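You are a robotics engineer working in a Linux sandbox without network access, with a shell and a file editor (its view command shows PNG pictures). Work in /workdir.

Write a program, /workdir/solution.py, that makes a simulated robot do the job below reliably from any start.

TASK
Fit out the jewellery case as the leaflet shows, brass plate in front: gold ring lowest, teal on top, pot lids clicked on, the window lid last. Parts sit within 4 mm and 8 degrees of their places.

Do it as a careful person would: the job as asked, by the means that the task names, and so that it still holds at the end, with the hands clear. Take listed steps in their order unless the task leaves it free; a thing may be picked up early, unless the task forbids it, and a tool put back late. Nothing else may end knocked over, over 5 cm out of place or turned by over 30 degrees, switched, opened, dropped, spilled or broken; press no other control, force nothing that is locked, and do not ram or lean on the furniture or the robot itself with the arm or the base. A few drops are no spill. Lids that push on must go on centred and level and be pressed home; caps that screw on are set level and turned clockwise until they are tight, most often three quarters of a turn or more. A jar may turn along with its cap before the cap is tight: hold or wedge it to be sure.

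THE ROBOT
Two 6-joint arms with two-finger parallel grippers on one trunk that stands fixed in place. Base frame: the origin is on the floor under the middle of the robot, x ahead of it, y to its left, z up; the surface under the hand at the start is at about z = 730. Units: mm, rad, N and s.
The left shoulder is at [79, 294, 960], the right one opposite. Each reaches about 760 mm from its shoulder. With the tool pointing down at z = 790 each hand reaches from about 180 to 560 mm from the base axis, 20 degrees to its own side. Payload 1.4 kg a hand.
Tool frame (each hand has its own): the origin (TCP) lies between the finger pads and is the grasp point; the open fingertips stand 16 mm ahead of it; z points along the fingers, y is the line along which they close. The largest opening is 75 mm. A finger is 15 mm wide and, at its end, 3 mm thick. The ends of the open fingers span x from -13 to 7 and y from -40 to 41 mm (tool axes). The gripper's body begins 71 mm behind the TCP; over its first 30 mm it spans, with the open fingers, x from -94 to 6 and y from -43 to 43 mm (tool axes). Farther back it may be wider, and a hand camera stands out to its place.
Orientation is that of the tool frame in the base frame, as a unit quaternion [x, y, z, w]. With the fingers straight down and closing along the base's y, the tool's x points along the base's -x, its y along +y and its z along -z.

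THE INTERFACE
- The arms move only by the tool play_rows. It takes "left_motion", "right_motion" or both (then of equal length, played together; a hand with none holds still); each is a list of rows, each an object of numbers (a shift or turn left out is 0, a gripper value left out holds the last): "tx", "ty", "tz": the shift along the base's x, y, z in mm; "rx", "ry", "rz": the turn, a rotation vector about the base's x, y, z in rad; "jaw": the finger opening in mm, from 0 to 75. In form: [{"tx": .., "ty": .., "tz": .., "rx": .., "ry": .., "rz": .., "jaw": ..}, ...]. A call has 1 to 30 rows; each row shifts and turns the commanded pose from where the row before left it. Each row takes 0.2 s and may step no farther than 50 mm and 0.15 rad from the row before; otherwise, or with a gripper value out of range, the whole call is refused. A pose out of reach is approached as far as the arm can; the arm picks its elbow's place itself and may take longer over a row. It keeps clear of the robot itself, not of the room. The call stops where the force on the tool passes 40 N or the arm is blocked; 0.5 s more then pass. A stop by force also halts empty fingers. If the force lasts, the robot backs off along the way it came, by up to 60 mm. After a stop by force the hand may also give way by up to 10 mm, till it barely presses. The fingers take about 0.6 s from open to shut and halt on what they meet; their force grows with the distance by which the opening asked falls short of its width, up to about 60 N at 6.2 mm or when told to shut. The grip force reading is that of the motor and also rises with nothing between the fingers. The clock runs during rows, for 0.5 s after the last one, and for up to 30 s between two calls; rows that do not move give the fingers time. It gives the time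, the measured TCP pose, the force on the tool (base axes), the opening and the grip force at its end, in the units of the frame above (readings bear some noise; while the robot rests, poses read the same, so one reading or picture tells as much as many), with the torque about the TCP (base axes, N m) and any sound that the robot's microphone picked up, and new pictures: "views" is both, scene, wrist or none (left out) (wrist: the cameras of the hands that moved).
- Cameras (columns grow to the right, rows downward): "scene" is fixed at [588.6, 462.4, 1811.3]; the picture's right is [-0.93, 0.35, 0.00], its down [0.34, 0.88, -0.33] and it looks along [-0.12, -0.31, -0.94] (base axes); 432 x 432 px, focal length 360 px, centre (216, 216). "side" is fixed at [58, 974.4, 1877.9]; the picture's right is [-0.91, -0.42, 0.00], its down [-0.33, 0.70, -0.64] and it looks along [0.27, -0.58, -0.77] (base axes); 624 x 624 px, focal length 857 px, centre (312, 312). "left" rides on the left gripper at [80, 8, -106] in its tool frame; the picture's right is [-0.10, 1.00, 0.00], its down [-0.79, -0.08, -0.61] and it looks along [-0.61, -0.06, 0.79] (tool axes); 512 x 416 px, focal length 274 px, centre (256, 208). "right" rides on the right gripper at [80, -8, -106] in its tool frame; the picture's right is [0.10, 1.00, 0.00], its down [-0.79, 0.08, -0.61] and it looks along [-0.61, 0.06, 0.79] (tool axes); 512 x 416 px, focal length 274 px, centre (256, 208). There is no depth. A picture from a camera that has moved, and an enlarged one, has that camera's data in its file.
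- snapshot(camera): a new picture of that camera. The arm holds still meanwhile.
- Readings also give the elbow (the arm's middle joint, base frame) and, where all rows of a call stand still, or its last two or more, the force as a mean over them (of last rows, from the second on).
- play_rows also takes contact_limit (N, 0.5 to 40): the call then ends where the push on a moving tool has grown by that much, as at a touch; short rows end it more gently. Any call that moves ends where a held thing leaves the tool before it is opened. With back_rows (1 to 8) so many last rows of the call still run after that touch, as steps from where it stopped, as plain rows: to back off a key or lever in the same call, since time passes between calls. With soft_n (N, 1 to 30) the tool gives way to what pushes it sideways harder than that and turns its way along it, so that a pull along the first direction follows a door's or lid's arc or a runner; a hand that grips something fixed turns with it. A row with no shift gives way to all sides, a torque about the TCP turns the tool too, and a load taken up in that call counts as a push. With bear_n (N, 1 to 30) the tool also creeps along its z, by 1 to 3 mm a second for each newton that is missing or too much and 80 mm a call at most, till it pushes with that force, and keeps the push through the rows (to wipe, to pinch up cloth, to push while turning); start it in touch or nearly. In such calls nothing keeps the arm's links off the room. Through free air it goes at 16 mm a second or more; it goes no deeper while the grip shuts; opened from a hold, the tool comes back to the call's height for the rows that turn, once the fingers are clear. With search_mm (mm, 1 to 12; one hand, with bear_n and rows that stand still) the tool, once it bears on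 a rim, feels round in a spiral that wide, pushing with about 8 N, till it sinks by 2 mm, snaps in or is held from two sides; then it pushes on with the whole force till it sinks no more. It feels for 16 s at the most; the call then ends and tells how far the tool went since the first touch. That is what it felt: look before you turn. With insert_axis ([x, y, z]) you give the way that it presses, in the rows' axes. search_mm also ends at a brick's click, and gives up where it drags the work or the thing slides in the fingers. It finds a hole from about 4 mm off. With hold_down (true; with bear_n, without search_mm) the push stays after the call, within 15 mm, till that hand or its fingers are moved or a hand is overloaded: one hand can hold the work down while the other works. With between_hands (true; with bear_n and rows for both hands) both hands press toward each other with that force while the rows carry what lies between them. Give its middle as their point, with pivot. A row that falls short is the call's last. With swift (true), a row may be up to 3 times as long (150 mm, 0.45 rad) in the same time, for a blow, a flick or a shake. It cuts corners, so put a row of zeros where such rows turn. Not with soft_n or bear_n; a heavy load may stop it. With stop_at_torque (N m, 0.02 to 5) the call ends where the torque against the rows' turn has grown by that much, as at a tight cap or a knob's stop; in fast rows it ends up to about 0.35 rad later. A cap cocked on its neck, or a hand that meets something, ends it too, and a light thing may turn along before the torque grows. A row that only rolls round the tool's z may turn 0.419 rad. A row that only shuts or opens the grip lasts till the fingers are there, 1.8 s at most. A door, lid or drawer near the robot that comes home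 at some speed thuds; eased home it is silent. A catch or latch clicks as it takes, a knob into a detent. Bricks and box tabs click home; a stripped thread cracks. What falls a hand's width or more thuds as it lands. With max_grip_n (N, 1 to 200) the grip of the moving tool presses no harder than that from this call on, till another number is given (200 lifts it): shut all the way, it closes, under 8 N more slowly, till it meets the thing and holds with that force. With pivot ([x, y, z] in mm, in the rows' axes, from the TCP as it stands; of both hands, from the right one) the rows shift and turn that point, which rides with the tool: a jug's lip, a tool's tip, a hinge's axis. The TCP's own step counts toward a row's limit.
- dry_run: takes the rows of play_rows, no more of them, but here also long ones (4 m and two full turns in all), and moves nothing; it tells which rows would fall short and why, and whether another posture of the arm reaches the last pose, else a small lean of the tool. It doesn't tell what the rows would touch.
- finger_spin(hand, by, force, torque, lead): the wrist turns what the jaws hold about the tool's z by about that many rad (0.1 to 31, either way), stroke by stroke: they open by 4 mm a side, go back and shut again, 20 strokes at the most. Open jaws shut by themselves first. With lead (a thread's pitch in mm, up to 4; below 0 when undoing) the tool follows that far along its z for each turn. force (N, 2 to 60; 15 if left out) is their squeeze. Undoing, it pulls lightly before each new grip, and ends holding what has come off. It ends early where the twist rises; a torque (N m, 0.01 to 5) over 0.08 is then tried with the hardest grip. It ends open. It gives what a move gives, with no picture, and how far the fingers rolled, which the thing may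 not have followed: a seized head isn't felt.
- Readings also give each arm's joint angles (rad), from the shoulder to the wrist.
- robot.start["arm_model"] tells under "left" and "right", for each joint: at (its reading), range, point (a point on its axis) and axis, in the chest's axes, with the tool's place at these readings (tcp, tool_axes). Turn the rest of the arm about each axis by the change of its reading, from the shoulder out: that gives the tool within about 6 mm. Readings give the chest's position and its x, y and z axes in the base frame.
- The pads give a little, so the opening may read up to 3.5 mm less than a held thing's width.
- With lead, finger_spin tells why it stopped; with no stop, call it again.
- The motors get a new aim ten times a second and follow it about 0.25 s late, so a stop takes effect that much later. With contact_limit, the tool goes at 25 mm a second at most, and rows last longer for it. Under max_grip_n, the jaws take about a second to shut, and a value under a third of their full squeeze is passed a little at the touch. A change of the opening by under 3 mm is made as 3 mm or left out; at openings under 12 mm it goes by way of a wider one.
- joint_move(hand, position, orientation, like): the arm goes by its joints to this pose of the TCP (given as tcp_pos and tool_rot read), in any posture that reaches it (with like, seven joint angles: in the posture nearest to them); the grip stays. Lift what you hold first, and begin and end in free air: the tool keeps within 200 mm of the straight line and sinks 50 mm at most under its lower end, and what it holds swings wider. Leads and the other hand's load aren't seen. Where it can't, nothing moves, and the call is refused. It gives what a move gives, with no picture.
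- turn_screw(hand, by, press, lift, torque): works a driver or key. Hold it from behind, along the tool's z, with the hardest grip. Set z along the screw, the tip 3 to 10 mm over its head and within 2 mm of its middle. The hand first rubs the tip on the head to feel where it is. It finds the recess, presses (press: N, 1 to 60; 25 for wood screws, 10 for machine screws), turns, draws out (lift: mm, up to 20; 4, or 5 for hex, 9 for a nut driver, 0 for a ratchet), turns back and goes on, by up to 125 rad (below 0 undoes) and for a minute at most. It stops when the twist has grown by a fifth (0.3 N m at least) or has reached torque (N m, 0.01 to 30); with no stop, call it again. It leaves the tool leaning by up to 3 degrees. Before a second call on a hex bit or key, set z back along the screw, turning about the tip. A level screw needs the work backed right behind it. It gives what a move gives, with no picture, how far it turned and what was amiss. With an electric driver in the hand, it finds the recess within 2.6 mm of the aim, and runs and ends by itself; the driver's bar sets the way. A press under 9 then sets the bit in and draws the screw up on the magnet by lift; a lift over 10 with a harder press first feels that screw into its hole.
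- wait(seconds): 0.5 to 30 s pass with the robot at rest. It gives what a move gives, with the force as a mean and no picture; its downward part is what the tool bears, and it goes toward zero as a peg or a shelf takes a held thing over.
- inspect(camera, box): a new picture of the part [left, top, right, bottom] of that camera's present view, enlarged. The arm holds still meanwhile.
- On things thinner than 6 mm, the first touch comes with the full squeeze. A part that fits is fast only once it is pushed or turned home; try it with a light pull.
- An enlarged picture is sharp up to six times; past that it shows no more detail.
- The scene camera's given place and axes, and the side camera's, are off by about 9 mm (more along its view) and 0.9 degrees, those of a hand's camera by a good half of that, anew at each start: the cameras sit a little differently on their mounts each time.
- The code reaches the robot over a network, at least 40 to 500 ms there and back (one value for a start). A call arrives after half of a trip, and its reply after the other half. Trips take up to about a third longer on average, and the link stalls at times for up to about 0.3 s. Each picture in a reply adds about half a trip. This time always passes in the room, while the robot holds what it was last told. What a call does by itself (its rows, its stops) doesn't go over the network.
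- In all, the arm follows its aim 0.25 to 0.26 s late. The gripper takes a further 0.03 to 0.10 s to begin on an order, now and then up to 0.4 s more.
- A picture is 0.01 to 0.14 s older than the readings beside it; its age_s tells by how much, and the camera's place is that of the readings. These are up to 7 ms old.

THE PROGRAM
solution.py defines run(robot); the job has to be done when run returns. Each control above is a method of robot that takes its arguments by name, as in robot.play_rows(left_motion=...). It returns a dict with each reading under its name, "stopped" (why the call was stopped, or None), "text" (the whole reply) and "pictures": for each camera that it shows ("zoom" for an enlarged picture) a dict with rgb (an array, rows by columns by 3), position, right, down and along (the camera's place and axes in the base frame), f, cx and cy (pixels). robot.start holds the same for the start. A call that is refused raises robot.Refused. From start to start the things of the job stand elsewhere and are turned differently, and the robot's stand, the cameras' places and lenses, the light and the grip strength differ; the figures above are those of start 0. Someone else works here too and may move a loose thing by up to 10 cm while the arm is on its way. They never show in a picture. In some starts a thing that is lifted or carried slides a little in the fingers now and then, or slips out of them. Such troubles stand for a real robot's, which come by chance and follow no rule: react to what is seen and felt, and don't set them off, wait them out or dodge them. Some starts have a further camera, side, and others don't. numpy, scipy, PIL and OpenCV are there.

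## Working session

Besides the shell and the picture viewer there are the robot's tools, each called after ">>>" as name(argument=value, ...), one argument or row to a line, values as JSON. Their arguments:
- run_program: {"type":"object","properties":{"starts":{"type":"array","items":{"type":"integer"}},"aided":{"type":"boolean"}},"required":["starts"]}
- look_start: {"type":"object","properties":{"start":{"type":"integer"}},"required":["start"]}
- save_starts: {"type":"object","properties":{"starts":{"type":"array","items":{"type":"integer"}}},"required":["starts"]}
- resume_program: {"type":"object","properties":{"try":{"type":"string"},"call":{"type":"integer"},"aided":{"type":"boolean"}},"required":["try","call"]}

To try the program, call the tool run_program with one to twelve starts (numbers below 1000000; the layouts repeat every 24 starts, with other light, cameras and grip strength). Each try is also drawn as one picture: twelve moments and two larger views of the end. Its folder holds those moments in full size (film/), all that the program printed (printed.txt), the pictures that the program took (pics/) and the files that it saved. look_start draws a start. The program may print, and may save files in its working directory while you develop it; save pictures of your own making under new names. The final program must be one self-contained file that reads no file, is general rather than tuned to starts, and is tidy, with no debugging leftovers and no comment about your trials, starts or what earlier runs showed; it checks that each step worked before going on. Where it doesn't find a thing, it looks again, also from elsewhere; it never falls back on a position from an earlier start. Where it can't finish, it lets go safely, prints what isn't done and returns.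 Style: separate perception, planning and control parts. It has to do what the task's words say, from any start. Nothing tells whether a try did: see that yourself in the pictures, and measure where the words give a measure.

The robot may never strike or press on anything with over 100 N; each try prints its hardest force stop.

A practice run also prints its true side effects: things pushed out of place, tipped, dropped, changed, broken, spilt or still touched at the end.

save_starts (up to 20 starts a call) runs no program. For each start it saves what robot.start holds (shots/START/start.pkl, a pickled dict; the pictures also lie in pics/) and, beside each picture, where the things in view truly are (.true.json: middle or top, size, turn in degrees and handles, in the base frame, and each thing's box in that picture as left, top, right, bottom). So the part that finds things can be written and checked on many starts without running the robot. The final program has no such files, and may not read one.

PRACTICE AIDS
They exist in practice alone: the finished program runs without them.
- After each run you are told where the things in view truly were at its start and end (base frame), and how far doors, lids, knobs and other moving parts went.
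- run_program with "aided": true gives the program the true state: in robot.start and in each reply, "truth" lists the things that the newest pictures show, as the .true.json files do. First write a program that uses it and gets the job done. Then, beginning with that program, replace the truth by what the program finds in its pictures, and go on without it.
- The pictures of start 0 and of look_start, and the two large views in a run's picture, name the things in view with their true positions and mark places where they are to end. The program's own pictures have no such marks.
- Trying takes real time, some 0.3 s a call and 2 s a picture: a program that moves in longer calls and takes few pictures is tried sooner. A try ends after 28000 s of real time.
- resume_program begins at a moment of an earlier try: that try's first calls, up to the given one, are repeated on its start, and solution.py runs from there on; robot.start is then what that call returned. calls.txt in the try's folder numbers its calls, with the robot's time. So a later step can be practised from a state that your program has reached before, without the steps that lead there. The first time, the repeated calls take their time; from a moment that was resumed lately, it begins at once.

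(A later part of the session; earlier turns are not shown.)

```bash
cd /workdir; cat src/20_arm.py src/22_calib.py src/30_view.py
```

```text
# ============================================================================ models of the arms

JOINTS = [0, 1, 3, 4, 5, 6]


def _spin(axis, angles):
    """Rotation matrices about one coordinate axis for an array of angles."""
    i, j = (axis + 1) % 3, (axis + 2) % 3
    out = np.zeros(np.shape(angles) + (3, 3))
    out[..., axis, axis] = 1
    out[..., i, i] = out[..., j, j] = np.cos(angles)
    out[..., j, i] = np.sin(angles)
    out[..., i, j] = -out[..., j, i]
    return out


class Kinematics:
    """A yaw joint, three pitch joints, a side joint and a roll joint, solved in closed form.

    Angles are counted right-handed from the pose with arm and tool pointing straight up.
    """

    ZERO = np.array([0, 0, 0, 0, np.pi / 2, 0])

    def __init__(self, start, side):
        model = start['arm_model'][side]
        points = np.array(model['point'])[JOINTS] + np.round(start['chest position'])
        axes = unit(np.array(model['axis'])[JOINTS])
        motion, at, along = np.eye(4), [], []
        for point, axis, angle in zip(points, axes, self.ZERO - np.array(model['at'])[JOINTS]):
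            at.append(apply(motion, point))
            along.append(motion[:3, :3] @ axis)
            motion = motion @ turn(axis * angle, point)
        tcp = apply(motion, model['tcp'] + np.round(start['chest position']))
        wrist = np.r_[at[5][:2], at[4][2]]
        self.signs = np.sign(np.sum(along * np.array([Z, Y, Y, Y, X, Z]), axis=1))
        self.limits = np.sort(self.angles(np.array(model['range']).T), axis=0)
        self.base = np.r_[at[0][:2], at[1][2]]
        self.links = np.diff([self.base, at[1], at[2], at[3], wrist, tcp], axis=0) * [1, 0, 1]
        self.straight = -np.arctan2(self.links[2, 0], self.links[2, 2])

    def angles(self, readings):
        return (np.asarray(readings)[..., JOINTS] - self.ZERO) * self.signs

    def chain(self, q):
        """The tool pose, a point on each joint axis, and the axes."""
        rotation, point, points, axes = np.eye(3), self.base, [], []
        for axis, angle, link in zip((2, 1, 1, 1, 0, 2), q, (0, 1, 2, 3, None, 4)):
            points.append(point)
            axes.append(rotation[:, axis])
            rotation = rotation @ _spin(axis, angle)
            if link is not None:
                point = point + rotation @ self.links[link]
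        return frame(rotation, point), np.array(points), np.array(axes)

    def pose(self, q):
        return self.chain(q)[0]

    def jacobian(self, q, point=None):
        pose, points, axes = self.chain(q)
        point = pose[:3, 3] if point is None else point
        return np.vstack([np.cross(axes, point - points).T, axes.T])

    def solve(self, poses):
        """Elbow-up joint angles for one pose or many, and how far they are from any limit."""
        rotation = poses[..., :3, :3]
        wrist = poses[..., :3, 3] - rotation @ self.links[4] - self.base
        heading = np.arctan2(wrist[..., 1], wrist[..., 0])
        local = _spin(2, -heading) @ rotation
        pitch = np.arctan2(local[..., 0, 2], local[..., 2, 2]) % (2 * np.pi)
        out = np.hypot(wrist[..., 0], wrist[..., 1]) - self.links[0, 0] - self.links[3, 2] * np.sin(pitch)
        up = wrist[..., 2] - self.links[3, 2] * np.cos(pitch)
        upper, fore = norm(self.links[1]), norm(self.links[2])
        cosine = (out ** 2 + up ** 2 - upper ** 2 - fore ** 2) / (2 * upper * fore)
        bend = np.arccos(np.clip(cosine, -1, 1))
        shoulder = np.arctan2(out, up) - np.arctan2(fore * np.sin(bend), upper + fore * np.cos(bend))
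        elbow = bend + self.straight
        q = np.stack([heading, shoulder, elbow, pitch - shoulder - elbow,
                      -np.arcsin(np.clip(local[..., 1, 2], -1, 1)),
                      np.arctan2(local[..., 1, 0], local[..., 1, 1])], -1)
        room = np.minimum(q - self.limits[0], self.limits[1] - q).min(-1)
        return q, np.minimum(room, np.where(cosine < 1, bend - 0.2, 0.8 - cosine))

    def confined(self, q):
        """The nearest joint angles that the arm can be told to take."""
        low = self.limits[0].copy()
        low[2] = self.straight + 0.1
        return np.clip(q, low + 0.005, self.limits[1] - 0.005)

    def limbs(self, q):
        """Balls, as centre and radius, that cover the arm and its hand."""
        pose, points, _ = self.chain(q)
        spine = np.vstack([np.linspace(a, b, 7) for a, b in itertools.pairwise(points[1:5])])
        return np.vstack([np.c_[spine, np.full(len(spine), 50)], np.pad(apply(pose, Gripper(75).skin()[::5]), ((0, 0), (0, 1)), constant_values=8)])

    def weight_torques(self, q):
        """Roughly what the arm's own weight puts on each joint, in N m."""
        pose, points, axes = self.chain(q)
        masses = [(1.3, points[1:3].mean(0), 2), (1.0, points[2:4].mean(0), 3), (0.6, points[3:5].mean(0), 4),
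                  (0.25, apply(pose, [-44, 0, -130]), 5), (0.7, apply(pose, [-40, 0, -80]), 6)]
        torques = np.zeros(6)
        for mass, centre, carriers in masses:
            lever = centre - points[:carriers]
            torques[:carriers] += 0.00981 * mass * (lever[:, 0] * axes[:carriers, 1] - lever[:, 1] * axes[:carriers, 0])
        return torques

    def motor_angles(self, reply, side):
        """The joint readings, sharpened by the finer readings of the tool and the elbow."""
        q = self.angles(reply[f'{side}_joint angles'])
        tool = frame(Rotation.from_quat(reply[f'{side}_tool_rot']).as_matrix(), reply[f'{side}_tcp_pos'])
        pose, points, _ = self.chain(q)
        rows = np.vstack([self.jacobian(q), self.jacobian(q, points[2])[:3] * [1, 1, 0, 0, 0, 0], np.eye(6)])
        misses = np.r_[difference(tool, pose), reply[f'{side}_elbow'] - points[2], np.zeros(6)]
        noise = np.repeat([0.12, 0.0009, 0.15, 0.0006], [3, 3, 3, 6])
        return q + np.linalg.lstsq(rows / noise[:, None], misses / noise, rcond=None)[0]


Sighting = namedtuple('Sighting', 'motor slack camera information')


class Calibration:
    """Where an arm's links and camera truly are, given what its motors read.

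    Each joint has an offset, gives under the arm's weight, and has play; the camera sits a
    little off its place. All of these are fitted to sightings of the case and of the fingers.
    """

    MEAN = np.array([[0] * 6, [0, 1.5e-3, 1.5e-3, 4e-3, 4e-3, 0], [3.2e-3, 1.5e-3, 1e-3, 1e-3, 3e-3, 1.7e-3], [0] * 6])
    SPREAD = np.array([[0.02, 0.02, 0.02, 0.05, 0.05, 0.05], [1e-6, 1e-3, 1.5e-3, 8e-3, 8e-3, 1e-6], [1e-3] * 6,
                       [4, 4, 4, 0.006, 0.006, 0.006]])

    def __init__(self, kinematics, start, side):
        picture = start['pictures'][side]
        axes = Rotation.from_matrix(np.array([picture['right'], picture['down'], picture['along']]).T)
        self.kinematics = kinematics
        self.nominal = inverse(kinematics.pose(kinematics.motor_angles(start, side))) @ frame(axes.as_matrix(), picture['position'])
        self.case_sightings, self.finger_sightings = [], []
        self.adopt(np.zeros(self.MEAN.size))

    def adopt(self, deviations):
        self.deviations = deviations
        self.offset, self.flex, self.play, seat = self.MEAN + self.SPREAD * deviations.reshape(self.MEAN.shape)
        self.mount = nudged(self.nominal, seat)

    def bias(self, q):
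        return self.offset + self.flex * self.kinematics.weight_torques(q)

    def links(self, motor, slack):
        """The links' angles; slack tells, from -1 to 1, where in its play each motor stands."""
        return motor + self.bias(motor) - self.play * slack

    def misses(self, case):
        """How far each sighting is from what this calibration predicts, in standard deviations."""
        out = []
        for sighting in self.case_sightings:
            camera = self.kinematics.pose(self.links(sighting.motor, sighting.slack)) @ self.mount
            out.append(sighting.information @ difference(inverse(case) @ camera @ inverse(sighting.camera), np.eye(4)))
        for sighting in self.finger_sightings:
            out.append(sighting.information @ difference(self.mount @ inverse(sighting.camera), np.eye(4)))
        return np.array(out).reshape(-1, 6)


def sighting_of(hand, view, fit, sigmas):
    """The camera's pose in the frame of a fitted shape, weighted for the fit and for further noise."""
    axes = np.kron(np.eye(2), fit.pose[:3, :3])
    spread = np.linalg.inv(axes.T @ fit.information @ axes + belief([30] * 3 + [0.2] * 3)) + np.diag(np.square(sigmas))
    weight = np.linalg.cholesky(np.linalg.inv(spread)).T
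    return Sighting(hand.motor, hand.slack, inverse(fit.pose) @ view.camera, weight)


def calibrate(calibrations, case):
    """Fit the arms' calibrations and the level case's pose to all sightings; gives that pose."""
    def unpack(x):
        for calibration, deviations in zip(calibrations, x[4:].reshape(len(calibrations), -1)):
            calibration.adopt(deviations)
        return standing(*x[:3], x[3] / 100)

    def residuals(x):
        pose = unpack(x)
        misses = np.vstack([calibration.misses(pose) for calibration in calibrations])
        softened = misses / (1 + np.sum(misses ** 2, axis=1, keepdims=True) / 60) ** 0.25
        return np.r_[softened.ravel(), x[4:], (x[2] - MAT) / 2]

    guess = np.r_[case[:3, 3], 100 * yaw_of(case), np.ravel([calibration.deviations for calibration in calibrations])]
    return unpack(least_squares(residuals, guess, max_nfev=8, ftol=1e-4).x)


class Friction:
    """How far each motor's aim must lead it for the joint to move; learnt from every free move."""

    # Per joint: lead in the direction of travel, steady sag, and the growth of both with the load.
    MEAN = np.array([[5, 0, 0, 0], [25, -4, 2, -1], [17, 0, 0, 0], [21, -2, 0, 0], [16, 0, 0, 0], [15, 0, 0, 0]]) / 1e3
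    SPREAD = np.array([[2, 1.5, 0.1, 0.1], [5, 6, 1.2, 1.2], [4, 5, 0.1, 0.1], [4, 3, 5, 5], [4, 2, 0.1, 0.1], [3, 2, 0.1, 0.1]]) / 1e3
    NOISE = np.array([2, 4, 5, 4, 2, 2.5]) / 1e3
    USUAL_LOAD = np.array([0, 10, 5.3, 0.3, 0, 0])

    def __init__(self, kinematics):
        self.kinematics = kinematics
        self.terms = self.MEAN.copy()
        self.spread = np.array([np.diag(row ** 2) for row in self.SPREAD])

    def _features(self, q, direction):
        load = self.kinematics.weight_torques(q) - self.USUAL_LOAD
        return np.c_[direction, np.ones(6), direction * load, load]

    def lead(self, q, direction):
        return np.sum(self.terms * self._features(q, direction), axis=1)

    def learn(self, q, direction, lead):
        for joint, features in enumerate(self._features(q, direction)):
            if direction[joint]:
                gain = self.spread[joint] @ features
                variance = features @ gain + self.NOISE[joint] ** 2
                surprise = np.clip(lead[joint] - features @ self.terms[joint], *(2 * np.sqrt(variance) * np.array([-1, 1])))
                self.terms[joint] += gain * surprise / variance
                self.spread[joint] += np.diag(self.SPREAD[joint] ** 2) / 300 - np.outer(gain, gain) / variance


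# ============================================================================ perception

Outline = namedtuple('Outline', 'points pixels normals index')
Fit = namedtuple('Fit', 'pose support count information')

OPPONENT = np.array([[0.33, 0.34, 0.33], [0.8, -0.8, 0], [0.35, 0.35, -0.7]], np.float32)

# Hue in degrees, how far it may be off, and the ranges of saturation and of brightness.
COLOURS = {'pink': (-27, 17, (0.22, 0.85), (0.15, 2)), 'blue': (226, 20, (0.36, 2), (0.1, 2)),
           'red': (0, 12, (0.38, 2), (0.08, 2)), 'green': (150, 26, (0.3, 2), (0.08, 2)),
           'gold': (42, 20, (0.3, 2), (0.05, 2)), 'teal': (188, 20, (0.3, 2), (0.1, 2)),
           'white': (0, 999, (-1, 0.22), (0.45, 2)), 'silver': (0, 999, (-1, 0.27), (-1, 2)),
           'black': (0, 999, (-1, 0.4), (-1, 0.52)), 'pine': (35, 14, (0.22, 2), (0.2, 2)),
           'walnut': (13, 16, (0.22, 2), (0.08, 2))}


def _edge_weight(contrast):
    return contrast ** 2 / (contrast ** 2 + 0.05 ** 2)


class View:
    """One picture, the pose of its camera, and the hands that are in its foreground."""

    def __init__(self, picture, camera, hands=()):
        self.rgb, self.camera, self.hands = picture['rgb'], camera, list(hands)
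        self.focal, self.centre = picture['f'], np.array([picture['cx'], picture['cy']]) - 0.5
        self.size = np.array(self.rgb.shape[1::-1])
        self.channels = self.rgb.astype(np.float32) @ OPPONENT.T
        self._edge_maps, self._colour_maps = {}, {}

    def project(self, points):
        local = apply(inverse(self.camera), points)
        return self.focal * local[..., :2] / np.maximum(local[..., 2:], 1.0) + self.centre

    def sees(self, points, others=(), border=5):
        """Which points are in the picture and not hidden by the hands or other bodies."""
        pixels = self.project(points)
        seen = ((pixels > border) & (pixels < self.size - border - 1)).all(-1)
        for body in [*others, *self.hands]:
            seen[seen] = ~body.hides(points[seen], self.camera[:3, 3])
        return seen

    def move(self, motion):
        """Correct the place of the camera and of the hands."""
        self.camera, self.hands = motion @ self.camera, [Body(hand.shape, motion @ hand.pose) for hand in self.hands]

    def scale(self, points):
        """Pixels to the mm at these points."""
        return self.focal / norm(points - self.camera[:3, 3], axis=-1)

    def likeness(self, colour, points):
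        """How well the picture matches a named colour at each point, from 0 to 1."""
        if colour not in self._colour_maps:
            hue, *levels = cv2.split(cv2.cvtColor(self.rgb.astype(np.float32) / 255, cv2.COLOR_RGB2HSV))
            middle, spread, *ranges = COLOURS[colour]
            match = np.exp(-(wrap(hue - middle, 360) / spread) ** 4)
            for level, (low, high) in zip(levels, ranges):
                match *= np.clip(np.minimum(level - low, high - level) / 0.12 + 0.5, 0, 1)
            self._colour_maps[colour] = np.pad(match[1:-1, 1:-1], 1)
        column, row = np.moveaxis(self.project(points).round().clip(0, self.size - 1).astype(int), -1, 0)
        return self._colour_maps[colour][row, column]

    def outline(self, shape, pose, others=(), spacing=4.0):
        """Evenly spread points on the edges that a shape would show at a pose."""
        spine, along, radius = apply(pose, shape.ridges[:, :3]), shape.ridges[:, 3:6] @ pose[:3, :3].T, shape.ridges[:, 6:]
        index = np.r_[np.arange(len(spine)), np.flatnonzero(radius)]
        sign = np.where(np.arange(len(index)) < len(spine), 1, -1)[:, None]
        spine, along, radius = spine[index], along[index], radius[index]
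        sight = self.camera[:3, 3] - spine
        across = np.cross(sight, along)
        sine = np.minimum(radius / (norm(across, axis=1, keepdims=True) + 1e-9), 1)
        points = spine + radius * (sign * unit(across) * np.sqrt(1 - sine ** 2) + np.cross(along, unit(across)) * sine)
        pixels = self.project(points)
        heading = unit(self.project(points + 0.1 * along) - pixels)
        cells = pixels // spacing @ [4, 4000] + np.arctan2(heading[:, 1], heading[:, 0]) % np.pi // 0.8
        keep = np.flatnonzero(norm(across, axis=1) > 0.2 * norm(sight, axis=1))
        keep = keep[self.sees(points[keep], [Body(shape, pose), *others])]
        keep = keep[np.unique(cells[keep], return_index=True)[1]]
        return Outline(points[keep], pixels[keep], heading[keep, ::-1] * [-1, 1], index[keep])

    def edges_near(self, pixels, normals, reach):
        """The four clearest edges on a line through each pixel: their offsets and weights."""
        steps = np.arange(-reach - 3, reach + 3.01, 0.5)
        profile = 0
        for aside in (-1.5, 0, 1.5):
            at = (pixels + aside * normals[:, ::-1] * [-1, 1])[:, None] + steps[:, None] * normals[:, None]
            profile += cv2.remap(self.channels, at.astype(np.float32), None, cv2.INTER_CUBIC,
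                                 borderMode=cv2.BORDER_REPLICATE) / 3
        slope = 2 * norm(gaussian_filter1d(profile, 1.2, axis=1, order=1), axis=2)
        contrast = slope / (gaussian_filter1d(profile[..., 0], 3, axis=1) + 25)
        peaks = np.zeros(slope.shape, bool)
        peaks[:, 5:-5] = (slope[:, 5:-5] >= slope[:, 4:-6]) & (slope[:, 5:-5] > slope[:, 6:-4])
        contrast *= peaks & (contrast > 0.015)
        row, best = np.arange(len(slope))[:, None], np.argsort(-contrast, axis=1)[:, :4].clip(1, len(steps) - 2)
        before, top, after = (slope[row, best + k] for k in (-1, 0, 1))
        fraction = ((before - after) / np.minimum(before - 2 * top + after, -1e-6)).clip(-1, 1)
        return steps[best] + fraction / 4, _edge_weight(contrast[row, best])

    def sensitivity(self, points, normals, pivot):
        """How far outline points move along their normals when the body is nudged about a pivot."""
        local = apply(inverse(self.camera), points)
        depth = local[:, 2:]
        pull = np.c_[normals, -np.sum(normals * local[:, :2], axis=1, keepdims=True) / depth] * self.focal / depth
        pull = pull @ self.camera[:3, :3].T
        return np.c_[pull, np.cross(points - pivot, pull)]

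    def edge_maps(self, blur):
        """For eight directions, how clearly an edge faces that way at each pixel."""
        if blur not in self._edge_maps:
            smooth = cv2.GaussianBlur(self.channels, (0, 0), blur)
            dx, dy = cv2.Sobel(smooth, -1, 1, 0) / 8, cv2.Sobel(smooth, -1, 0, 1) / 8
            slopes = np.array([norm(dx * np.cos(a) + dy * np.sin(a), axis=2) for a in np.arange(8) * np.pi / 8])
            clear = np.tanh((slopes - np.roll(slopes, 4, axis=0)) * blur / (smooth[..., 0] + 25) / 0.07)
            clear[:, [0, -1]] = clear[:, :, [0, -1]] = 0
            self._edge_maps[blur] = np.maximum(clear, -0.3).astype(np.float32)
        return self._edge_maps[blur]

    def match(self, outline, offsets, blur):
        """How well the outline lies on edges when it is shifted by each of the offsets."""
        points = apply(inverse(self.camera), outline.points).astype(np.float32)
        moves = (offsets @ self.camera[:3, :3]).astype(np.float32)
        scale = np.float32(self.focal) / np.maximum(points[:, 2] + moves[:, 2:], 1)
        column, row = (np.clip((points[:, k] + moves[:, k, None]) * scale + np.float32(self.centre[k] + 0.5),
                               0, int(self.size[k] - 1)).astype(np.int32) for k in (0, 1))
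        direction = (np.arctan2(outline.normals[:, 1], outline.normals[:, 0]) * 8 / np.pi).round().astype(int) % 8
        return self.edge_maps(blur)[direction, row, column].sum(1)


def belief(sigmas, pose=np.eye(4)):
    """The information matrix of a pose that is known to within sigmas along and about the axes of a frame."""
    axes = np.kron(np.eye(2), pose[:3, :3])
    return axes @ np.diag(np.array(sigmas, float) ** -2) @ axes.T


def refine(views, shape, pose, prior, others=(), expected=None, reaches=(7, 4, 3, 2.5)):
    """Pull a shape's outline onto the edges in some pictures, held toward the expected pose by a prior.

    The reaches tell how many pixels away an edge is sought in each round.
    """
    expected = pose if expected is None else expected
    for reach in reaches:
        outlines = [(view, view.outline(shape, pose, others)) for view in views]
        pieces = [(*view.edges_near(outline.pixels, outline.normals, reach), view.sensitivity(outline.points, outline.normals, pose[:3, 3]))
                  for view, outline in outlines if len(outline.points) >= 8]
        if not pieces:
            return Fit(pose, 0.0, 0, np.zeros((6, 6)))
        offsets, weights, rows = map(np.vstack, zip(*pieces))
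        sigma, step, back = reach / 2 - 0.55, np.zeros(6), difference(expected, pose)
        for _ in range(8):
            agreement = weights * np.exp(-0.5 * ((offsets - (rows @ step)[:, None]) / sigma) ** 2)
            share = agreement / (agreement.sum(1, keepdims=True) + 0.15)
            information = rows.T @ (rows * share.sum(1, keepdims=True)) / (2 * sigma) ** 2
            step = np.linalg.solve(information + prior, rows.T @ (share * offsets).sum(1) / (2 * sigma) ** 2 + prior @ back)
        pose = nudged(pose, step)
    return Fit(pose, agreement.max(1).mean(), len(rows), information)


def sweep(views, shape, poses, offsets, step, others=(), keep=3):
    """The best few distinct combinations of the given poses and of offsets that are a step apart, with their scores."""
    found = []
    for pose in poses:
        outlines = [view.outline(shape, pose, others, spacing=5.0) for view in views]
        scores = sum(view.match(outline, offsets, max(1.5, round(0.9 * step * view.scale(pose[:3, 3])))) for view, outline in zip(views, outlines))
        scores /= sum(len(outline.points) for outline in outlines) + 12
        for _ in range(keep):
            best = scores.argmax()
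            found.append((scores[best], shift(offsets[best]) @ pose))
            scores[norm(offsets - offsets[best], axis=1) < 3 * step] = -1
    return sorted(found, key=lambda item: -item[0])[:keep]


def settle(views, shape, poses, offsets, step, prior, others=(), keep=3):
    """Fits of a shape, refined from the likeliest of the given poses and offsets."""
    found = sweep(views, shape, poses, offsets, step, others, keep)
    pixels = step * max(view.scale(poses[0][:3, 3]) for view in views)
    reaches = [reach for reach in (16, 10, 6) if reach < 4 * pixels] + [4, 3, 2.5]
    return [refine(views, shape, pose, prior, others, reaches=reaches) for score, pose in found if score >= found[0][0] - 0.15 * abs(found[0][0])]
```

```bash
cd /workdir; cat src/40_survey.py src/50_plan.py
```

```text
def find_fingers(view, hand):
    """The fit of the open fingers in the hand's own picture."""
    shape, tool = Gripper(hand.gap).edges(), hand.pose
    bare = View(hand.picture, view.camera)
    offsets = grid(span(9, 1), span(9, 1), span(12, 3)) @ view.camera[:3, :3].T
    scores = bare.match(bare.outline(shape, tool), offsets, 1.5)
    prior = belief([5, 5, 5, 0.008, 0.008, 0.008])
    return refine([bare], shape, shift(offsets[scores.argmax()]) @ tool, prior, expected=tool)


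def find_case(view, guess, reach, swing):
    """The fit of the empty case near a guess, in a picture whose camera may be some degrees off."""
    tile = min(reach, 60)
    poses = [shift([x, y, 0]) @ guess @ turn(Z * yaw)
             for x, y in grid(*[span(reach, 2 * tile)] * 2) for yaw in span(swing, 0.05)]
    found = sweep([view], CASE, poses, grid(span(tile, 3), span(tile, 3), [0]), 3, keep=6)
    prior = belief([40, 40, 25, 0.1, 0.1, 0.1])
    fits = [refine([view], CASE, pose, prior, reaches=(12, 9, 6, 4, 3, 2.5)) for _, pose in found]
    return max(fits, key=lambda fit: fit.support * fit.count / (fit.count + 60))



def appraise(view, part, fit, others):
    """How surely a fitted pose is that of the part, by its edges and its colour, from 0 to 1."""
    core = apply(fit.pose, part.shape.core)
    seen = view.sees(core, others, border=1)
    if seen.sum() < 5:
        return 0.0
    colour = view.likeness(part.colour, core[seen]).mean()
    return fit.support * fit.count / (fit.count + 8) * min(1.0, colour / 0.7)


def locate(view, part, guess, reach, others, swing=0.0):
    """The best fit of a part that rests within so many mm and rad of a guess, and its score."""
    scale, size = view.scale(guess[:3, 3]), part.kind.radius
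    step = max(1.5 / scale, reach / 14)
    centre = apply(guess, part.shape.core.mean(0))
    poses = [turn(Z * yaw, centre) @ guess for yaw in span(swing * (not part.kind.round or tilt_of(guess) > 0.15), 2.5 * step / size)]
    prior = belief([10, 10, 4, part.kind.wobble, part.kind.wobble, 0.15])
    fits = settle([view], part.shape, poses, grid(span(reach, step), span(reach, step), span(4, 4)), step, prior, others)
    return max(((appraise(view, part, fit, others), fit) for fit in fits), key=lambda item: item[0])


def view_worth(views, points, others):
    """How well each view shows each group of points."""
    return np.array([view.sees(points.reshape(-1, 3), others).reshape(points.shape[:2]).mean(1) ** 3 * view.scale(points.mean(1))
                     for view in views])


def hunches(views, part, area, swing, others):
    """Poses, best first, at which edges and colour suggest a part in an area (pose, half sizes) of the table."""
    kind, (middle, halves) = part.kind, area
    tile, step = np.clip(kind.radius, 40, 100), np.clip(kind.radius / 15, 2, 4)
    spots = apply(middle, grid(span(halves[0] + tile / 2, tile), span(halves[1] + tile / 2, tile), [0]))
    worth = view_worth(views, spots[:, None] + grid(span(tile / 2, tile / 2), span(tile / 2, tile / 2), [15]), others)
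    yaws = span(swing, min(2.5 * step / kind.radius, 0.6))
    attitudes = np.array([standing(0, 0, 0, yaw_of(middle) + yaw) @ rest for rest in kind.rests for yaw in yaws
                          if tilt_of(rest) > 0.1 or abs(yaw) <= np.pi / len(kind.twins)])
    cores = apply(attitudes, part.shape.core[:24])
    coarse, fine = (grid(span(tile / 2, each), span(tile / 2, each), [0]) for each in (min(10, kind.radius / 3), step))
    found = []
    for spot, worths in zip(spots, worth.T):
        for view in [views[k] for k in np.argsort(-worths)[:2] if worths[k] > 0.2]:
            if view.likeness(part.colour, spot + coarse + cores[0, :4, None]).max() < 0.5:
                continue
            colours = view.likeness(part.colour, spot + cores[:, None] + coarse[:, None]).mean(2).max(1)
            for k in np.flatnonzero(colours > max(0.4, 0.8 * colours.max())):
                outline = view.outline(part.shape, shift(spot) @ attitudes[k], spacing=5.0)
                scores = (view.match(outline, fine, max(1, round(step * view.scale(spot)))) / (len(outline.points) + 12)
                          * np.minimum(view.likeness(part.colour, spot + cores[k] + fine[:, None]).mean(1) / 0.7, 1))
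                found.append((scores.max(), shift(spot + fine[scores.argmax()]) @ attitudes[k]))
    return [pose for score, pose in sorted(found, key=lambda item: -item[0]) if score > 0.1]


def overlap(part, pose, bodies):
    """The share of a part at a pose that would be inside other bodies."""
    core = apply(pose, part.shape.core)
    return max([np.mean(body.distance(core, 2) < 0.5) for body in bodies], default=0)


def candidates(views, part, area, swing, others, count):
    """Scores and poses of the likeliest finds of a part, each tested in the views that show it best."""
    tried, found = [], []
    for pose in hunches(views, part, area, swing, others):
        rivals = [other for other in tried if norm(apply(other, part.shape.core.mean(0)) - apply(pose, part.shape.core.mean(0))) < 20]
        if len(tried) >= count or len(rivals) >= len(part.kind.rests) or any(abs(tilt_of(other) - tilt_of(pose)) < 0.5 for other in rivals):
            continue
        tried.append(pose)
        worths = view_worth(views, apply(pose, part.shape.core[None, :30]), others)[:, 0]
        best = [k for k in np.argsort(-worths)[:3] if worths[k] > max(0.2, 0.4 * worths.max())]
        results = [locate(views[k], part, pose, 10, others, 3 / part.kind.radius) for k in best]
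        if results:
            scores = np.array([score for score, _ in results])
            found.append(((scores.max() + scores.mean()) / 2, results[(scores * worths[best] ** 0.3).argmax()][1].pose))
    return found


def find_parts(views, scene, parts, area, swing=np.pi):
    """Give those of the parts a pose that the views show in an area of the table; returns the others."""
    for part in parts:
        part.pose = None
    others, finds = [Body(CASE, scene.case)], []
    for _, alike in itertools.groupby(parts, lambda part: (part.kind, part.colour)):
        alike = list(alike)
        finds += [(score, pose, alike) for score, pose in candidates(views, alike[0], area, swing, others, 2 + 2 * len(alike) * len(alike[0].kind.rests))]
    for score, pose, alike in sorted(finds, key=lambda item: -item[0]):
        if alike: log('  find', alike[0].name, round(score * 100), pose[:3, 3], round(tilt_of(pose) / DEG)) #dev
        if alike and score > 0.42 and overlap(alike[0], pose, scene.bodies()) < 0.2 and not scene.within_case(pose):
            alike.pop(0).pose = pose
    return [part for part in parts if part.pose is None]


def fit_case(views, scene, others=(), but=None, reach=12):
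    """The fit of the case with its contents, within so many mm of where it was last seen."""
    shape, prior = scene.filled_case(but), belief([8, 8, 6, 0.015, 0.015, 0.03])
    poses = [scene.case @ turn(Z * yaw) for yaw in span(reach / 400, 0.03)]
    fits = settle(views[:1], shape, poses, grid(span(reach, 1.5), span(reach, 1.5), span(min(reach, 6), 3)), 1.5, prior, others, keep=2)
    best = max(fits, key=lambda fit: fit.support)
    return refine(views, shape, best.pose, prior, others, reaches=(3.5, 2.5)) if len(views) > 1 else best


def fit_load(views, part, tool, guess, others, slide):
    """The fit of a held part that may have slid by some mm between the pads, and its score."""
    poses = [turn(tool[:3, 1] * angle, tool[:3, 3]) @ guess for angle in span(slide / 35, 2.0 / part.kind.radius)]
    prior = belief([2.5, 0.5, 2.5, 0.015, 0.06, 0.02], tool)
    fits = [refine(views, part.shape, guess, prior, others, reaches=(6, 4, 3, 2.5))]
    fits += settle(views, part.shape, poses, grid(span(slide, 1), [0], span(slide, 1)) @ tool[:3, :3].T, 1, prior, others, keep=2)
    best = int(np.argmax([fit.support + 0.02 * (fit is fits[0]) for fit in fits]))
    return max(appraise(view, part, fits[best], others) for view in views), fits[best]


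# ============================================================================ planning

CRUISE = MAT + 74
Move = namedtuple('Move', 'hand grasp start opening release halt cost')


def bearing(hand, point):
    way = point - hand.kinematics.base
    return np.arctan2(way[1], way[0])


def view_poses(hand, point, distances, leans, scene, floor=CRUISE):
    """Safe postures in which the camera sees a point clear of the fingers: joint angles and cameras."""
    axes = np.array([tool_axes(yaw + bearing(hand, point), lean, side) for yaw, lean, side in grid(span(1.5, 0.375), leans, span(0.4, 0.4))])
    ahead = np.array([distance * unit(np.array([0, -above, 1])) for distance, above in grid(distances, [0.25, 0.42])])
    poses = np.repeat(axes, len(ahead), axis=0)
    poses[:, :3, 3] = point - apply(axes @ hand.calibration.mount, ahead).reshape(-1, 3)
    q, room = hand.kinematics.solve(poses)
    poses, q = poses[room > 0.14], q[room > 0.14]
    skin = apply(poses, Gripper(75).skin()[::2])
    safe = (skin[..., 2].min(1) > floor) & (skin[..., 0].min(1) > 90) & (scene.leaflet_room(skin).min(1) > 25)
    return q[safe], poses[safe] @ hand.calibration.mount


def sight(cameras, spots):
    """How well each camera shows each spot beyond its fingers, and the direction in which it sees it."""
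    way = spots - cameras[:, None, :3, 3]
    x, y, z = np.moveaxis(way @ cameras[:, :3, :3], -1, 0)
    framed = (np.abs(x) < 0.8 * z) & (y > -0.66 * z) & (y < -0.16 * z)
    return framed * np.abs(unit(way)[..., 2]) ** 1.5 * np.minimum(300 / norm(way, axis=-1), 1.3), unit(way)


def lookout(hand, scene, spots, known=(), floor=CRUISE + 10):
    """The posture that adds most to what the known views show of some spots, and how much it adds."""
    options = [view_poses(hand, spot, [220, 290, 370, 460], np.arange(-0.45, 0.8, 0.2), scene, floor) for spot in spots[::len(spots) // 9 + 1]]
    q, cameras = map(np.concatenate, zip(*options))
    if not len(q):
        return None, 0.0
    gain, directions = sight(cameras, spots)
    for view in known:
        quality, direction = sight(view.camera[None], spots)
        alike = np.exp(-(norm(directions - direction, axis=-1) / 0.35) ** 2)
        gain *= 1 - np.minimum(quality / 0.6, 1) * (0.6 + 0.4 * alike)
    gain = gain.mean(1) / (1 + 0.04 * np.abs(q - hand.q).sum(1))
    return q[gain.argmax()], gain.max()


def clearance(limbs, others):
    return (norm(limbs[:, None, :3] - others[:, :3], axis=-1) - limbs[:, None, 3] - others[:, 3]).min()


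def watch_post(helper, hand, scene, part, pose):
    """A posture, clear of the working hand, from which the helper best sees what that hand's camera cannot of a held part."""
    tool, middle = pose @ hand.grasp.pose, apply(pose, part.shape.core.mean(0))
    working = np.vstack([hand.kinematics.limbs(q) for q in (hand.q, hand.kinematics.solve(shift(-30 * Z) @ tool)[0])])
    q, cameras = view_poses(helper, middle, [270, 330, 400, 480], np.arange(-0.1, 1.1, 0.15), scene, CRUISE + 5)
    way = unit(cameras[:, :3, 3] - middle)
    merit = (0.25 + np.abs(way @ tool[:3, 1])) * np.minimum(way[:, 2] / 0.5, 1) / norm(cameras[:, :3, 3] - middle, axis=1) ** 0.5
    core = apply(pose, part.shape.core)
    blockers = [Body(Gripper(hand.gap), tool), Body(CASE, scene.case)]
    options = []
    for k in np.argsort(-merit):
        if clearance(helper.kinematics.limbs(q[k]), working) > 55:
            view = View(helper.robot.start['pictures'][helper.side], cameras[k], [Body(Gripper(75), helper.kinematics.pose(q[k]))])
            options.append((merit[k] * view.sees(core, blockers, 15).mean(), k))
            if len(options) == 40:
                break
    for _, k in sorted(options, reverse=True):
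        path = helper.kinematics.solve(np.array(route(helper, helper.kinematics.pose(q[k]), scene)))[0]
        if min(clearance(helper.kinematics.limbs(each), working) for each in path) > 45:
            return q[k]
    return None


def calibration_tour(hand, scene, count):
    """Postures that differ as much as they can and all show the case from safely above."""
    options = view_poses(hand, apply(scene.case, [0, 0, 30]), [230, 300, 380], [-0.15, 0.1, 0.35, 0.6], scene, MAT + 120)[0]
    chosen, scale = [hand.q], np.array([1, 1.5, 1.2, 1.2, 2, 0.6])
    while len(chosen) <= count:
        chosen.append(options[norm((options[:, None] - chosen) * scale, axis=2).min(1).argmax()])
    tour, rest = chosen[:1], chosen[1:]
    while rest:
        tour.append(rest.pop(int(np.argmin(np.abs(np.array(rest) - tour[-1]).max(1)))))
    return tour[1:]


def straight(start, goal):
    """Poses along the straight way from one pose to another."""
    step = difference(goal, start)
    count = int(max(norm(step[:3]) / 8, norm(step[3:]) / 0.05)) + 1
    return [nudged(start, step * (k + 1) / count) for k in range(count)]


def route(hand, goal, scene, load=np.zeros((0, 3))):
    """Poses along a way to the goal: up, across at a safe height and clear of the leaflet, and down."""
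    points = np.vstack([Gripper(75).skin(), load])
    first, last = hover_over(hand.pose, load), hover_over(goal, load)
    ends = [hand.kinematics.confined(hand.kinematics.solve(pose)[0]) for pose in (first, last)]
    across = np.array([hover_over(hand.kinematics.pose(q), load) for q in np.linspace(*ends, 25)[1:-1]])
    ramp = np.minimum(np.arange(1, 24), np.arange(23, 0, -1)).clip(0, 4) / 4
    for _ in range(4):
        lack = np.maximum(30 * ramp - scene.leaflet_room(apply(across, points)).min(1), 0)
        across[:, 0, 3] -= np.maximum(lack, gaussian_filter1d(1.5 * lack, 2.5) * ramp)
    return straight(hand.pose, first) + list(across) + [last] + straight(last, goal)


def posture_costs(hand, tools):
    """How awkward it is for an arm to hold its tool at each pose and to lift it from there."""
    q, room = hand.kinematics.solve(tools)
    room = np.minimum(room, hand.kinematics.solve(shift(Z * 70) @ tools)[1] + 0.05)
    slant = np.arccos(np.clip(-tools[..., 2, 2], -1, 1))
    cost = 1.5 * slant ** 2 + 40 * np.maximum(0.35 - room, 0) ** 2 + 0.1 * q[..., 5] ** 2 + 0.5 * q[..., 4] ** 2
    return np.where((room > 0.03) & (slant < 1.1), cost, np.inf)


def crowding_costs(tools, opening, scene, part, ground):
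    """How nearly the hand, opened so far, touches other things at each tool pose."""
    skin = Gripper(opening).skin()
    margin = np.interp(skin[:, 2], [-70, -20], [5, 0])
    points = apply(tools, skin)
    above = (points[..., 2] - ground - margin).min(1)
    cost = np.where(above > -0.5, 0.1 * np.maximum(3 - above, 0) ** 2, np.inf)
    leaflet = scene.leaflet_room(points).min(1)
    cost += np.where(leaflet > 3, 0.004 * np.maximum(25 - leaflet, 0) ** 2, np.inf)
    row, column = np.nonzero((points[..., 2] < MAT + 70) & np.isfinite(cost)[:, None])
    points = points[row, column]
    for body in scene.bodies(but=part):
        wanted = 4.0 if Body(CASE, scene.case).distance(body.pose[None, :3, 3], 60)[0] < 45 else 10.0
        near = np.flatnonzero(np.abs(points[:, :2] - body.pose[:2, 3]).max(1) < norm(body.high[:2]) + 16)
        room = np.full(len(tools), wanted)
        np.minimum.at(room, row[near], body.distance(points[near], 16) - margin[column[near]])
        cost += np.where(room > 0.05 * wanted, 4 * (1 - room / wanted) ** 2, np.inf)
    return cost


def release_opening(width):
    return min(max(width + 4, 13), 75)


def pick_openings(width):
    """Openings with which to come down on a thing, each with its cost."""
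    return [(min(width + 20, 75), 0.0), (min(width + 10, 75), 1.0), (release_opening(width), 3.0)]


def grasp_table(hand, scene, part, grasps, variants, openings, ground):
    """For each grasp of a part its least cost over some (pose, cost) variants, with that pose and opening."""
    poses = np.array([pose @ twin for pose, _ in variants for twin in part.kind.twins])
    tools = poses[:, None] @ np.array([grasp.pose for grasp in grasps])
    base = posture_costs(hand, tools) + np.repeat([cost for _, cost in variants], len(part.kind.twins))[:, None]
    widths = np.array([grasp.width for grasp in grasps])
    cost, chosen = np.full(base.shape, np.inf), np.zeros(base.shape)
    for width in np.unique(widths):
        for opening, extra in openings(width):
            todo = (base + extra < cost.min(0)) & (widths == width)
            if todo.any():
                fresh = np.full(base.shape, np.inf)
                fresh[todo] = base[todo] + extra + crowding_costs(tools[todo], opening, scene, part, ground)
                cost, chosen = np.minimum(cost, fresh), np.where(fresh < cost, opening, chosen)
    best, columns = cost.argmin(0), np.arange(len(grasps))
    return cost[best, columns], poses[best], chosen[best, columns]


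def lowest(shape, pose):
    return apply(pose, shape.hull)[:, 2].min()


def pick_variants(part):
    """The part's pose, and for light loose blocks also poses into which closing fingers will ease it."""
    variants = [(part.pose, 0.0)]
    if part.kind in (ROLL, PILLOW) and not part.inside:
        centre = apply(part.pose, [0, 0, 18])
        variants += [(turn(Z * angle * DEG, centre) @ part.pose, 0.22 * abs(angle)) for angle in (10, -10, 20, -20)]
        if tilt_of(part.pose) < 0.5:
            variants += [(part.pose @ turn(X * angle * DEG, 20 * Z), 0.25 * abs(angle)) for angle in (8, -8, 14, -14)]
    return variants


def halts(hands, scene, part):
    """Roomy spots on the mat where a part can be put down for a new grasp: handy for both arms, or for one."""
    spots = apply(scene.table, grid(np.arange(-185, 90, 15), np.arange(-410, 420, 15), [0]))
    spots[:, 2] = MAT
    room = np.min([body.distance(spots + Z * height, 90) for body in scene.bodies(but=part) for height in (6, 20)], axis=0)
    room -= norm(part.shape.hull[:, :2], axis=1).max()
    reaches = [norm(spots[:, :2] - hand.kinematics.base[:2], axis=1) for hand in hands]
    chosen = []
    for reach in [np.maximum(*reaches)] * 3 + reaches:
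        cost = np.where(room > 8, np.abs(reach - 420) / 30 - np.minimum(room, 35) / 15, np.inf)
        if np.isfinite(cost.min()):
            chosen.append(spots[cost.argmin()])
            room[norm(spots - chosen[-1], axis=1) < 50] = 0
    return chosen


def destination(scene, part):
    """Where a part belongs now: in the case, and in line with the parts that it goes onto or between."""
    place = part.place.copy()
    if part.onto:
        place[:2, 3] = np.mean([apply(inverse(scene.case) @ other.pose, 28 * Z)[:2] for other in part.onto], axis=0)
    return scene.case @ place


def nearest_twin(kind, pose, near):
    """Of the poses that look the same as this one, that which is turned least from another."""
    if kind.round:
        return pose @ turn(Z * yaw_of(inverse(pose) @ near))
    return min(pose @ kind.twins, key=lambda twin: norm(difference(twin, near)[3:]))


def hover_over(tool, load=np.zeros((0, 3))):
    """The tool pose raised until the hand and its load are clear of everything on the table."""
    return shift(Z * max(0, CRUISE - apply(tool, np.vstack([Gripper(75).skin(), load]))[:, 2].min())) @ tool


def order_by_reach(hands, scene):
    """Within the leaflet's step for the soft parts and the post, take the near ones first: they are in the way of the far."""
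    slots = [k for k, part in enumerate(scene.parts) if part.kind in (POST, PILLOW, ROLL)]
    places = [part.place for part in scene.parts if part.kind is ROLL]
    ordered = sorted((scene.parts[k] for k in slots), key=lambda part: min(norm(part.pose[:3, 3] - hand.kinematics.base) for hand in hands))
    for k, part in zip(slots, ordered):
        scene.parts[k], part.place = part, places.pop(0) if part.kind is ROLL else part.place
    rolls = [part for part in ordered if part.kind is ROLL]
    rolls[-1].onto = rolls[:-1]


def find_blocker(hands, scene, part):
    """The loose part without which an arm could take this one, if there is any."""
    loose = [other for other in scene.parts if other is not part and not other.inside and other.kind.radius < 50 and other.pose is not None]
    loose.sort(key=lambda other: norm(other.pose[:3, 3] - part.pose[:3, 3]))
    trial = copy.copy(scene)
    for count, other in enumerate(loose[:5], 1):
        trial.parts = [each for each in scene.parts if each not in loose[:count]]
        if plan_move(hands, trial, part):
            return other
    return None


def plan_move(hands, scene, part, holder=None, aside=False):
    """The next move on the cheapest way of a part to its place: straight there, or to a halt for a new grasp.

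    If a hand holds the part already, the move goes on from the grip that it has. A part that is only to be
    put aside goes to a halt. Gives None where there is no way.
    """
    def tables(variants, openings, ground):
        return [np.array(column) for column in zip(*(grasp_table(hand, scene, part, grasps, variants, openings, ground) for hand in hands))]

    def releasing(width):
        return [(release_opening(width), 0.0)]

    grasps = part.kind.grasps + ([holder.grasp] if holder else [])
    goal, own = destination(scene, part), np.array([grasp.cost for grasp in grasps])
    pick, starts, openings = tables(pick_variants(part), pick_openings, lowest(part.shape, part.pose))
    if holder:
        pick[:] = np.inf
        pick[hands.index(holder), -1] = 0
    onward, releases, _ = tables([(goal @ pose, cost) for pose, cost in part.kind.releases], releasing, MAT)
    halting = np.zeros(onward.shape, bool)
    if not np.isfinite(pick.min()):
        return None
    if aside or (pick + own + onward).min() > onward.min() + 4.5:
        rests = part.kind.rests if part.kind is ROLL and tilt_of(part.pose) > 0.5 else part.kind.rests[:1]
        tipped = UPRIGHT + (rocked((0, 10.5, 0), (12, 20), 0.1) if len(rests) > 1 else [])
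        stops = []
        for spot, rest in itertools.product(halts(hands, scene, part), rests):
            upright = tilt_of(rest) < 0.1
            for yaw in [0] if part.kind.round else np.arange(0, 180 if upright else 360, 30) * DEG:
                pose = standing(*spot, yaw) @ rest
                put = tables([(pose @ change, cost) for change, cost in (tipped if upright else UPRIGHT)], releasing, MAT)
                stops.append((put, tables([(pose, 0.0)], pick_openings, MAT)[0]))
        for _ in rests:
            known = np.zeros(onward.shape) if aside else onward.copy()
            onward[aside] = np.inf
            for (put, poses, _), again in stops:
                via = put + 3 + (again + own + known).min()
                better = via < onward
                onward[better], releases[better], halting[better] = via[better], poses[better], True
    total = pick + own + onward
    best = np.unravel_index(total.argmin(), total.shape)
    if not np.isfinite(total[best]):
        return None
    return Move(hands[best[0]], grasps[best[1]], inverse(part.pose) @ starts[best], openings[best],
                releases[best] if halting[best] else inverse(goal) @ releases[best], halting[best], total[best])
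```

```bash
cd /workdir; cat src/60_hand.py; 
```

```text
# ============================================================================ control

STILL = np.zeros(6)


class Hand:
    """One arm with its gripper and camera. It is steered joint by joint, ahead of each joint's friction."""

    ROW_KEYS = ('tx', 'ty', 'tz', 'rx', 'ry', 'rz')
    STIFFNESS = np.array([80, 80, 80, 10, 10, 10]) * 1e3

    def __init__(self, robot, side):
        self.robot, self.side = robot, side
        self.kinematics = Kinematics(robot.start, side)
        self.calibration = Calibration(self.kinematics, robot.start, side)
        self.friction = Friction(self.kinematics)
        self.motor = self.aim = self.kinematics.motor_angles(robot.start, side)
        self.slack = self.heading = STILL
        self.grasp = None
        self.reply, self.picture = robot.start, robot.start['pictures'][side]

    @property
    def q(self):
        return self.calibration.links(self.motor, self.slack)

    @property
    def pose(self):
        return self.kinematics.pose(self.q)

    @property
    def gap(self):
        return self.reply[f'{self.side}_finger_gap']

    @property
    def body(self):
        return Body(Gripper(self.gap), self.pose)

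    def view(self):
        """What the hand's camera sees now."""
        if self.picture is None:
            self.picture = self.robot.snapshot(camera=self.side)['pictures'][self.side]
        return View(self.picture, self.pose @ self.calibration.mount, [self.body])

    def closeup(self, point, width=135):
        """An enlarged view of about so many mm round a point."""
        plain = View(self.robot.start['pictures'][self.side], self.pose @ self.calibration.mount, [self.body])
        half = plain.size / 2 * min(width * plain.scale(point) / plain.size[0], 1)
        middle = plain.project(point).clip(half, plain.size - half)
        box = np.r_[middle - half, middle + half].round().astype(int).tolist()
        return View(self.robot.inspect(camera=self.side, box=box)['pictures']['zoom'], plain.camera, plain.hands)

    def aim_for(self, q, direction):
        """The motor aims that bring the links to q, moving in the given directions (0: stay)."""
        motor = q - self.calibration.bias(q - self.calibration.offset) + self.calibration.play * direction
        return motor + self.friction.lead(q, direction)

    def take_in(self, reply, direction=STILL):
        motor = self.kinematics.motor_angles(reply, self.side)
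        drifted = np.clip(self.slack + (motor - self.motor) / np.maximum(self.calibration.play, 5e-4), -1, 1)
        self.reply, self.motor, self.slack = reply, motor, np.where(direction, direction, drifted)
        self.picture = (reply.get('pictures') or {}).get(self.side)

    def restart(self):
        """Give the robot the present posture as its aim, so that both count rows from the same pose again."""
        self.aim, self.heading = self.kinematics.confined(self.aim_for(self.q, STILL)), STILL
        pose = self.kinematics.pose(self.aim)
        log('   restart', self.side, pose[:3, 3]) #dev
        try:
            self.take_in(self.robot.joint_move(hand=self.side, position=pose[:3, 3].tolist(), like=list(self.reply[f'{self.side}_joint angles']),
                                               orientation=Rotation.from_matrix(pose[:3, :3]).as_quat().tolist()))
        except self.robot.Refused as refusal:
            raise Trouble(f'the {self.side} arm cannot go on: {refusal}') from refusal

    def play(self, aims, direction=STILL, jaw=None, look=False, **options):
        """Send one row for each set of motor aims, and take in the readings."""
        rows, pose = [], self.kinematics.pose(self.aim)
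        for aim in aims:
            self.aim = self.kinematics.confined(aim)
            goal = self.kinematics.pose(self.aim)
            step, pose = difference(goal, pose), goal
            parts = int(max(norm(step[:3]) / 49, norm(step[3:]) / 0.148)) + 1
            rows += [dict(zip(self.ROW_KEYS, (step / parts).tolist())) for _ in range(parts)]
        if jaw is not None:
            rows[0]['jaw'] = float(np.clip(jaw, 0, 75))
        for first in range(0, len(rows), 30):
            shown = {'views': 'wrist'} if look and first + 30 >= len(rows) else {}
            reply = self.robot.play_rows(**{f'{self.side}_motion': rows[first:first + 30]}, **shown, **options)
            if reply['stopped']:
                self.take_in(reply)
                self.restart()
                raise Trouble(f'the {self.side} arm was {reply["stopped"]}')
        self.take_in(reply, direction)

    def follow(self, path, speed=32.0, free=True, **options):
        """Move along a list of joint angles at about so many mm a row, easing in at the end."""
        path = np.array([self.q, *path])
        poses = [self.kinematics.pose(q) for q in path]
        steps = np.array([difference(b, a) for a, b in itertools.pairwise(poses)])
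        lengths = np.r_[0, np.cumsum(np.max([norm(steps[:, :3], axis=1), 280 * norm(steps[:, 3:], axis=1),
                                             200 * np.abs(np.diff(path, axis=0)).max(1)], axis=0) + 1e-6)]
        left, stride = [0.0], min(speed, 3.0)
        while left[-1] + 1.3 * stride < lengths[-1]:
            left.append(left[-1] + stride)
            stride = min(speed, stride * 1.9, (lengths[-1] - left[-1]) / 2 + 3)
        rows = np.array([np.interp(lengths[-1] - np.array(left[::-1]), lengths, column) for column in path.T]).T
        aims = [self.aim_for(path[0], 0.8 * np.sign(rows[0] - path[0]) * (np.abs(rows[0] - path[0]) > 0.002))]
        direction, mark, run = STILL, path[0], STILL
        for q in rows:
            moved = np.abs(q - mark) > 0.002
            heading = np.where(moved, np.sign(q - mark), direction)
            run = np.where(heading == direction, run, 0) + np.abs(q - mark) * moved
            direction, mark = heading, np.where(moved, q, mark)
            aims.append(self.aim_for(q, direction))
        self.heading = direction
        self.play(aims + aims[-1:], direction * (run > 0.006), **options)
        if free and np.abs(self.q - path[-1]).max() < 0.025:
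            self.friction.learn(self.q, direction * (run > 0.015), self.aim - self.motor)

    def go(self, poses, **options):
        """Move the tool through a list of poses."""
        q, room = self.kinematics.solve(np.array(poses))
        if room[-1] < -0.06:
            raise Trouble(f'the {self.side} arm cannot reach so far')
        self.follow([self.kinematics.confined(each) for each in q], **options)

    def travel(self, poses, **options):
        """Move through free air, and make sure of arriving."""
        self.go(poses, **options)
        if np.abs(self.q - self.kinematics.solve(poses[-1])[0]).max() > 0.035:
            log('   off goal', (self.q - self.kinematics.solve(poses[-1])[0]) * 1e3) #dev
            self.restart()
            self.go(straight(self.pose, poses[-1]), **options)

    def set_jaw(self, opening, **options):
        self.play([self.aim], jaw=opening, **options)

    def relax(self):
        """Stop pressing on whatever the tool touches."""
        self.heading = STILL
        self.play([self.aim_for(self.q, STILL)] * 2)

    def miss(self, goal, point):
        """By how much the tool is off a goal: the shift that a point of it lacks, and the turn."""
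        return np.r_[apply(goal, point) - apply(self.pose, point), difference(goal, self.pose)[3:]]

    def creep(self, goal, point, tolerance):
        """Make one small step to a goal, weighing the miss of a point on the tool and the turn by a tolerance.

        A joint that goes on in its last direction makes a surer step than one that has to turn round, so
        of all sets of joints the one is used that promises the least miss.
        """
        q, error = self.q, self.miss(goal, point) / tolerance
        rows = self.kinematics.jacobian(q, apply(self.pose, point)) / np.array(tolerance)[:, None]

        def step_with(used):
            chosen = rows * used
            return np.linalg.solve(chosen.T @ chosen + np.eye(6) / 0.1 ** 2, chosen.T @ error)

        def promise(step):
            doubt = np.where(np.sign(step) == self.heading, 0.0004, 0.6 * self.friction.NOISE) * (step != 0)
            return np.sum((error - rows @ step) ** 2) + np.sum((rows * doubt) ** 2)

        step = min(map(step_with, grid(*[[0, 1]] * 6)[1:]), key=promise)
        step /= max(1, np.abs(step).max() / 0.06)
        direction = np.sign(step)
        fresh = self.aim_for(q + step, direction * np.where(np.abs(step) < 0.008, 0.9, 1.0))
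        aim = np.where((direction == self.heading) | (direction == 0), self.aim + step, fresh)
        self.heading = np.where(direction, direction, self.heading)
        # The robot ignores very small steps, so the shoulder is rocked within its friction on the way.
        self.play([aim - np.eye(6)[1] * 0.012 * (self.heading[1] or 1), aim, aim])

    def trim(self, goal, point, tolerance, tries=5):
        """Bring a point on the tool to where it is at the goal."""
        for count in range(tries):
            if np.abs(self.miss(goal, point) / tolerance).max() < 1:
                break
            self.creep(goal, point, tolerance)
        log('   trim', count, self.miss(goal, point) * [1, 1, 1, 1e3, 1e3, 1e3]) #dev

    def sink(self, goal, points, tolerance, stride=4.0):
        """Lower the tool to a goal step by step, until one of some points on it is held up; gives how far it is short."""
        point = points.mean(0)
        depth = -self.miss(goal, point)[2]
        for height in np.linspace(depth, 0, int(depth / stride) + 2)[1:]:
            stage = shift(Z * height) @ goal
            self.creep(stage, point, tolerance)
            lag = (apply(self.pose, points) - apply(stage, points))[:, 2].max()
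            log('   sink %.1f lag %.1f' % (height, lag), self.miss(stage, point) * [1, 1, 1, 1e3, 1e3, 1e3], self.force) #dev
            if lag > 2.5:
                break
        return (apply(self.pose, points) - apply(goal, points))[:, 2].max()

    @property #dev
    def force(self): #dev
        return np.array(self.reply.get(f'{self.side}_mean force', self.reply[f'{self.side}_force'])) #dev

    def pushing(self, point, force):
        """By how much the aims have to change for a point on the tool to push with a further force."""
        return self.kinematics.jacobian(self.q, point)[:3].T @ force / self.STIFFNESS

    def press(self, point, force):
        """Push with a point on the tool, with a further force that grows slowly."""
        self.play([self.aim + share * self.pushing(point, force) for share in (0.25, 0.5, 0.75, 1, 1, 1)])
```

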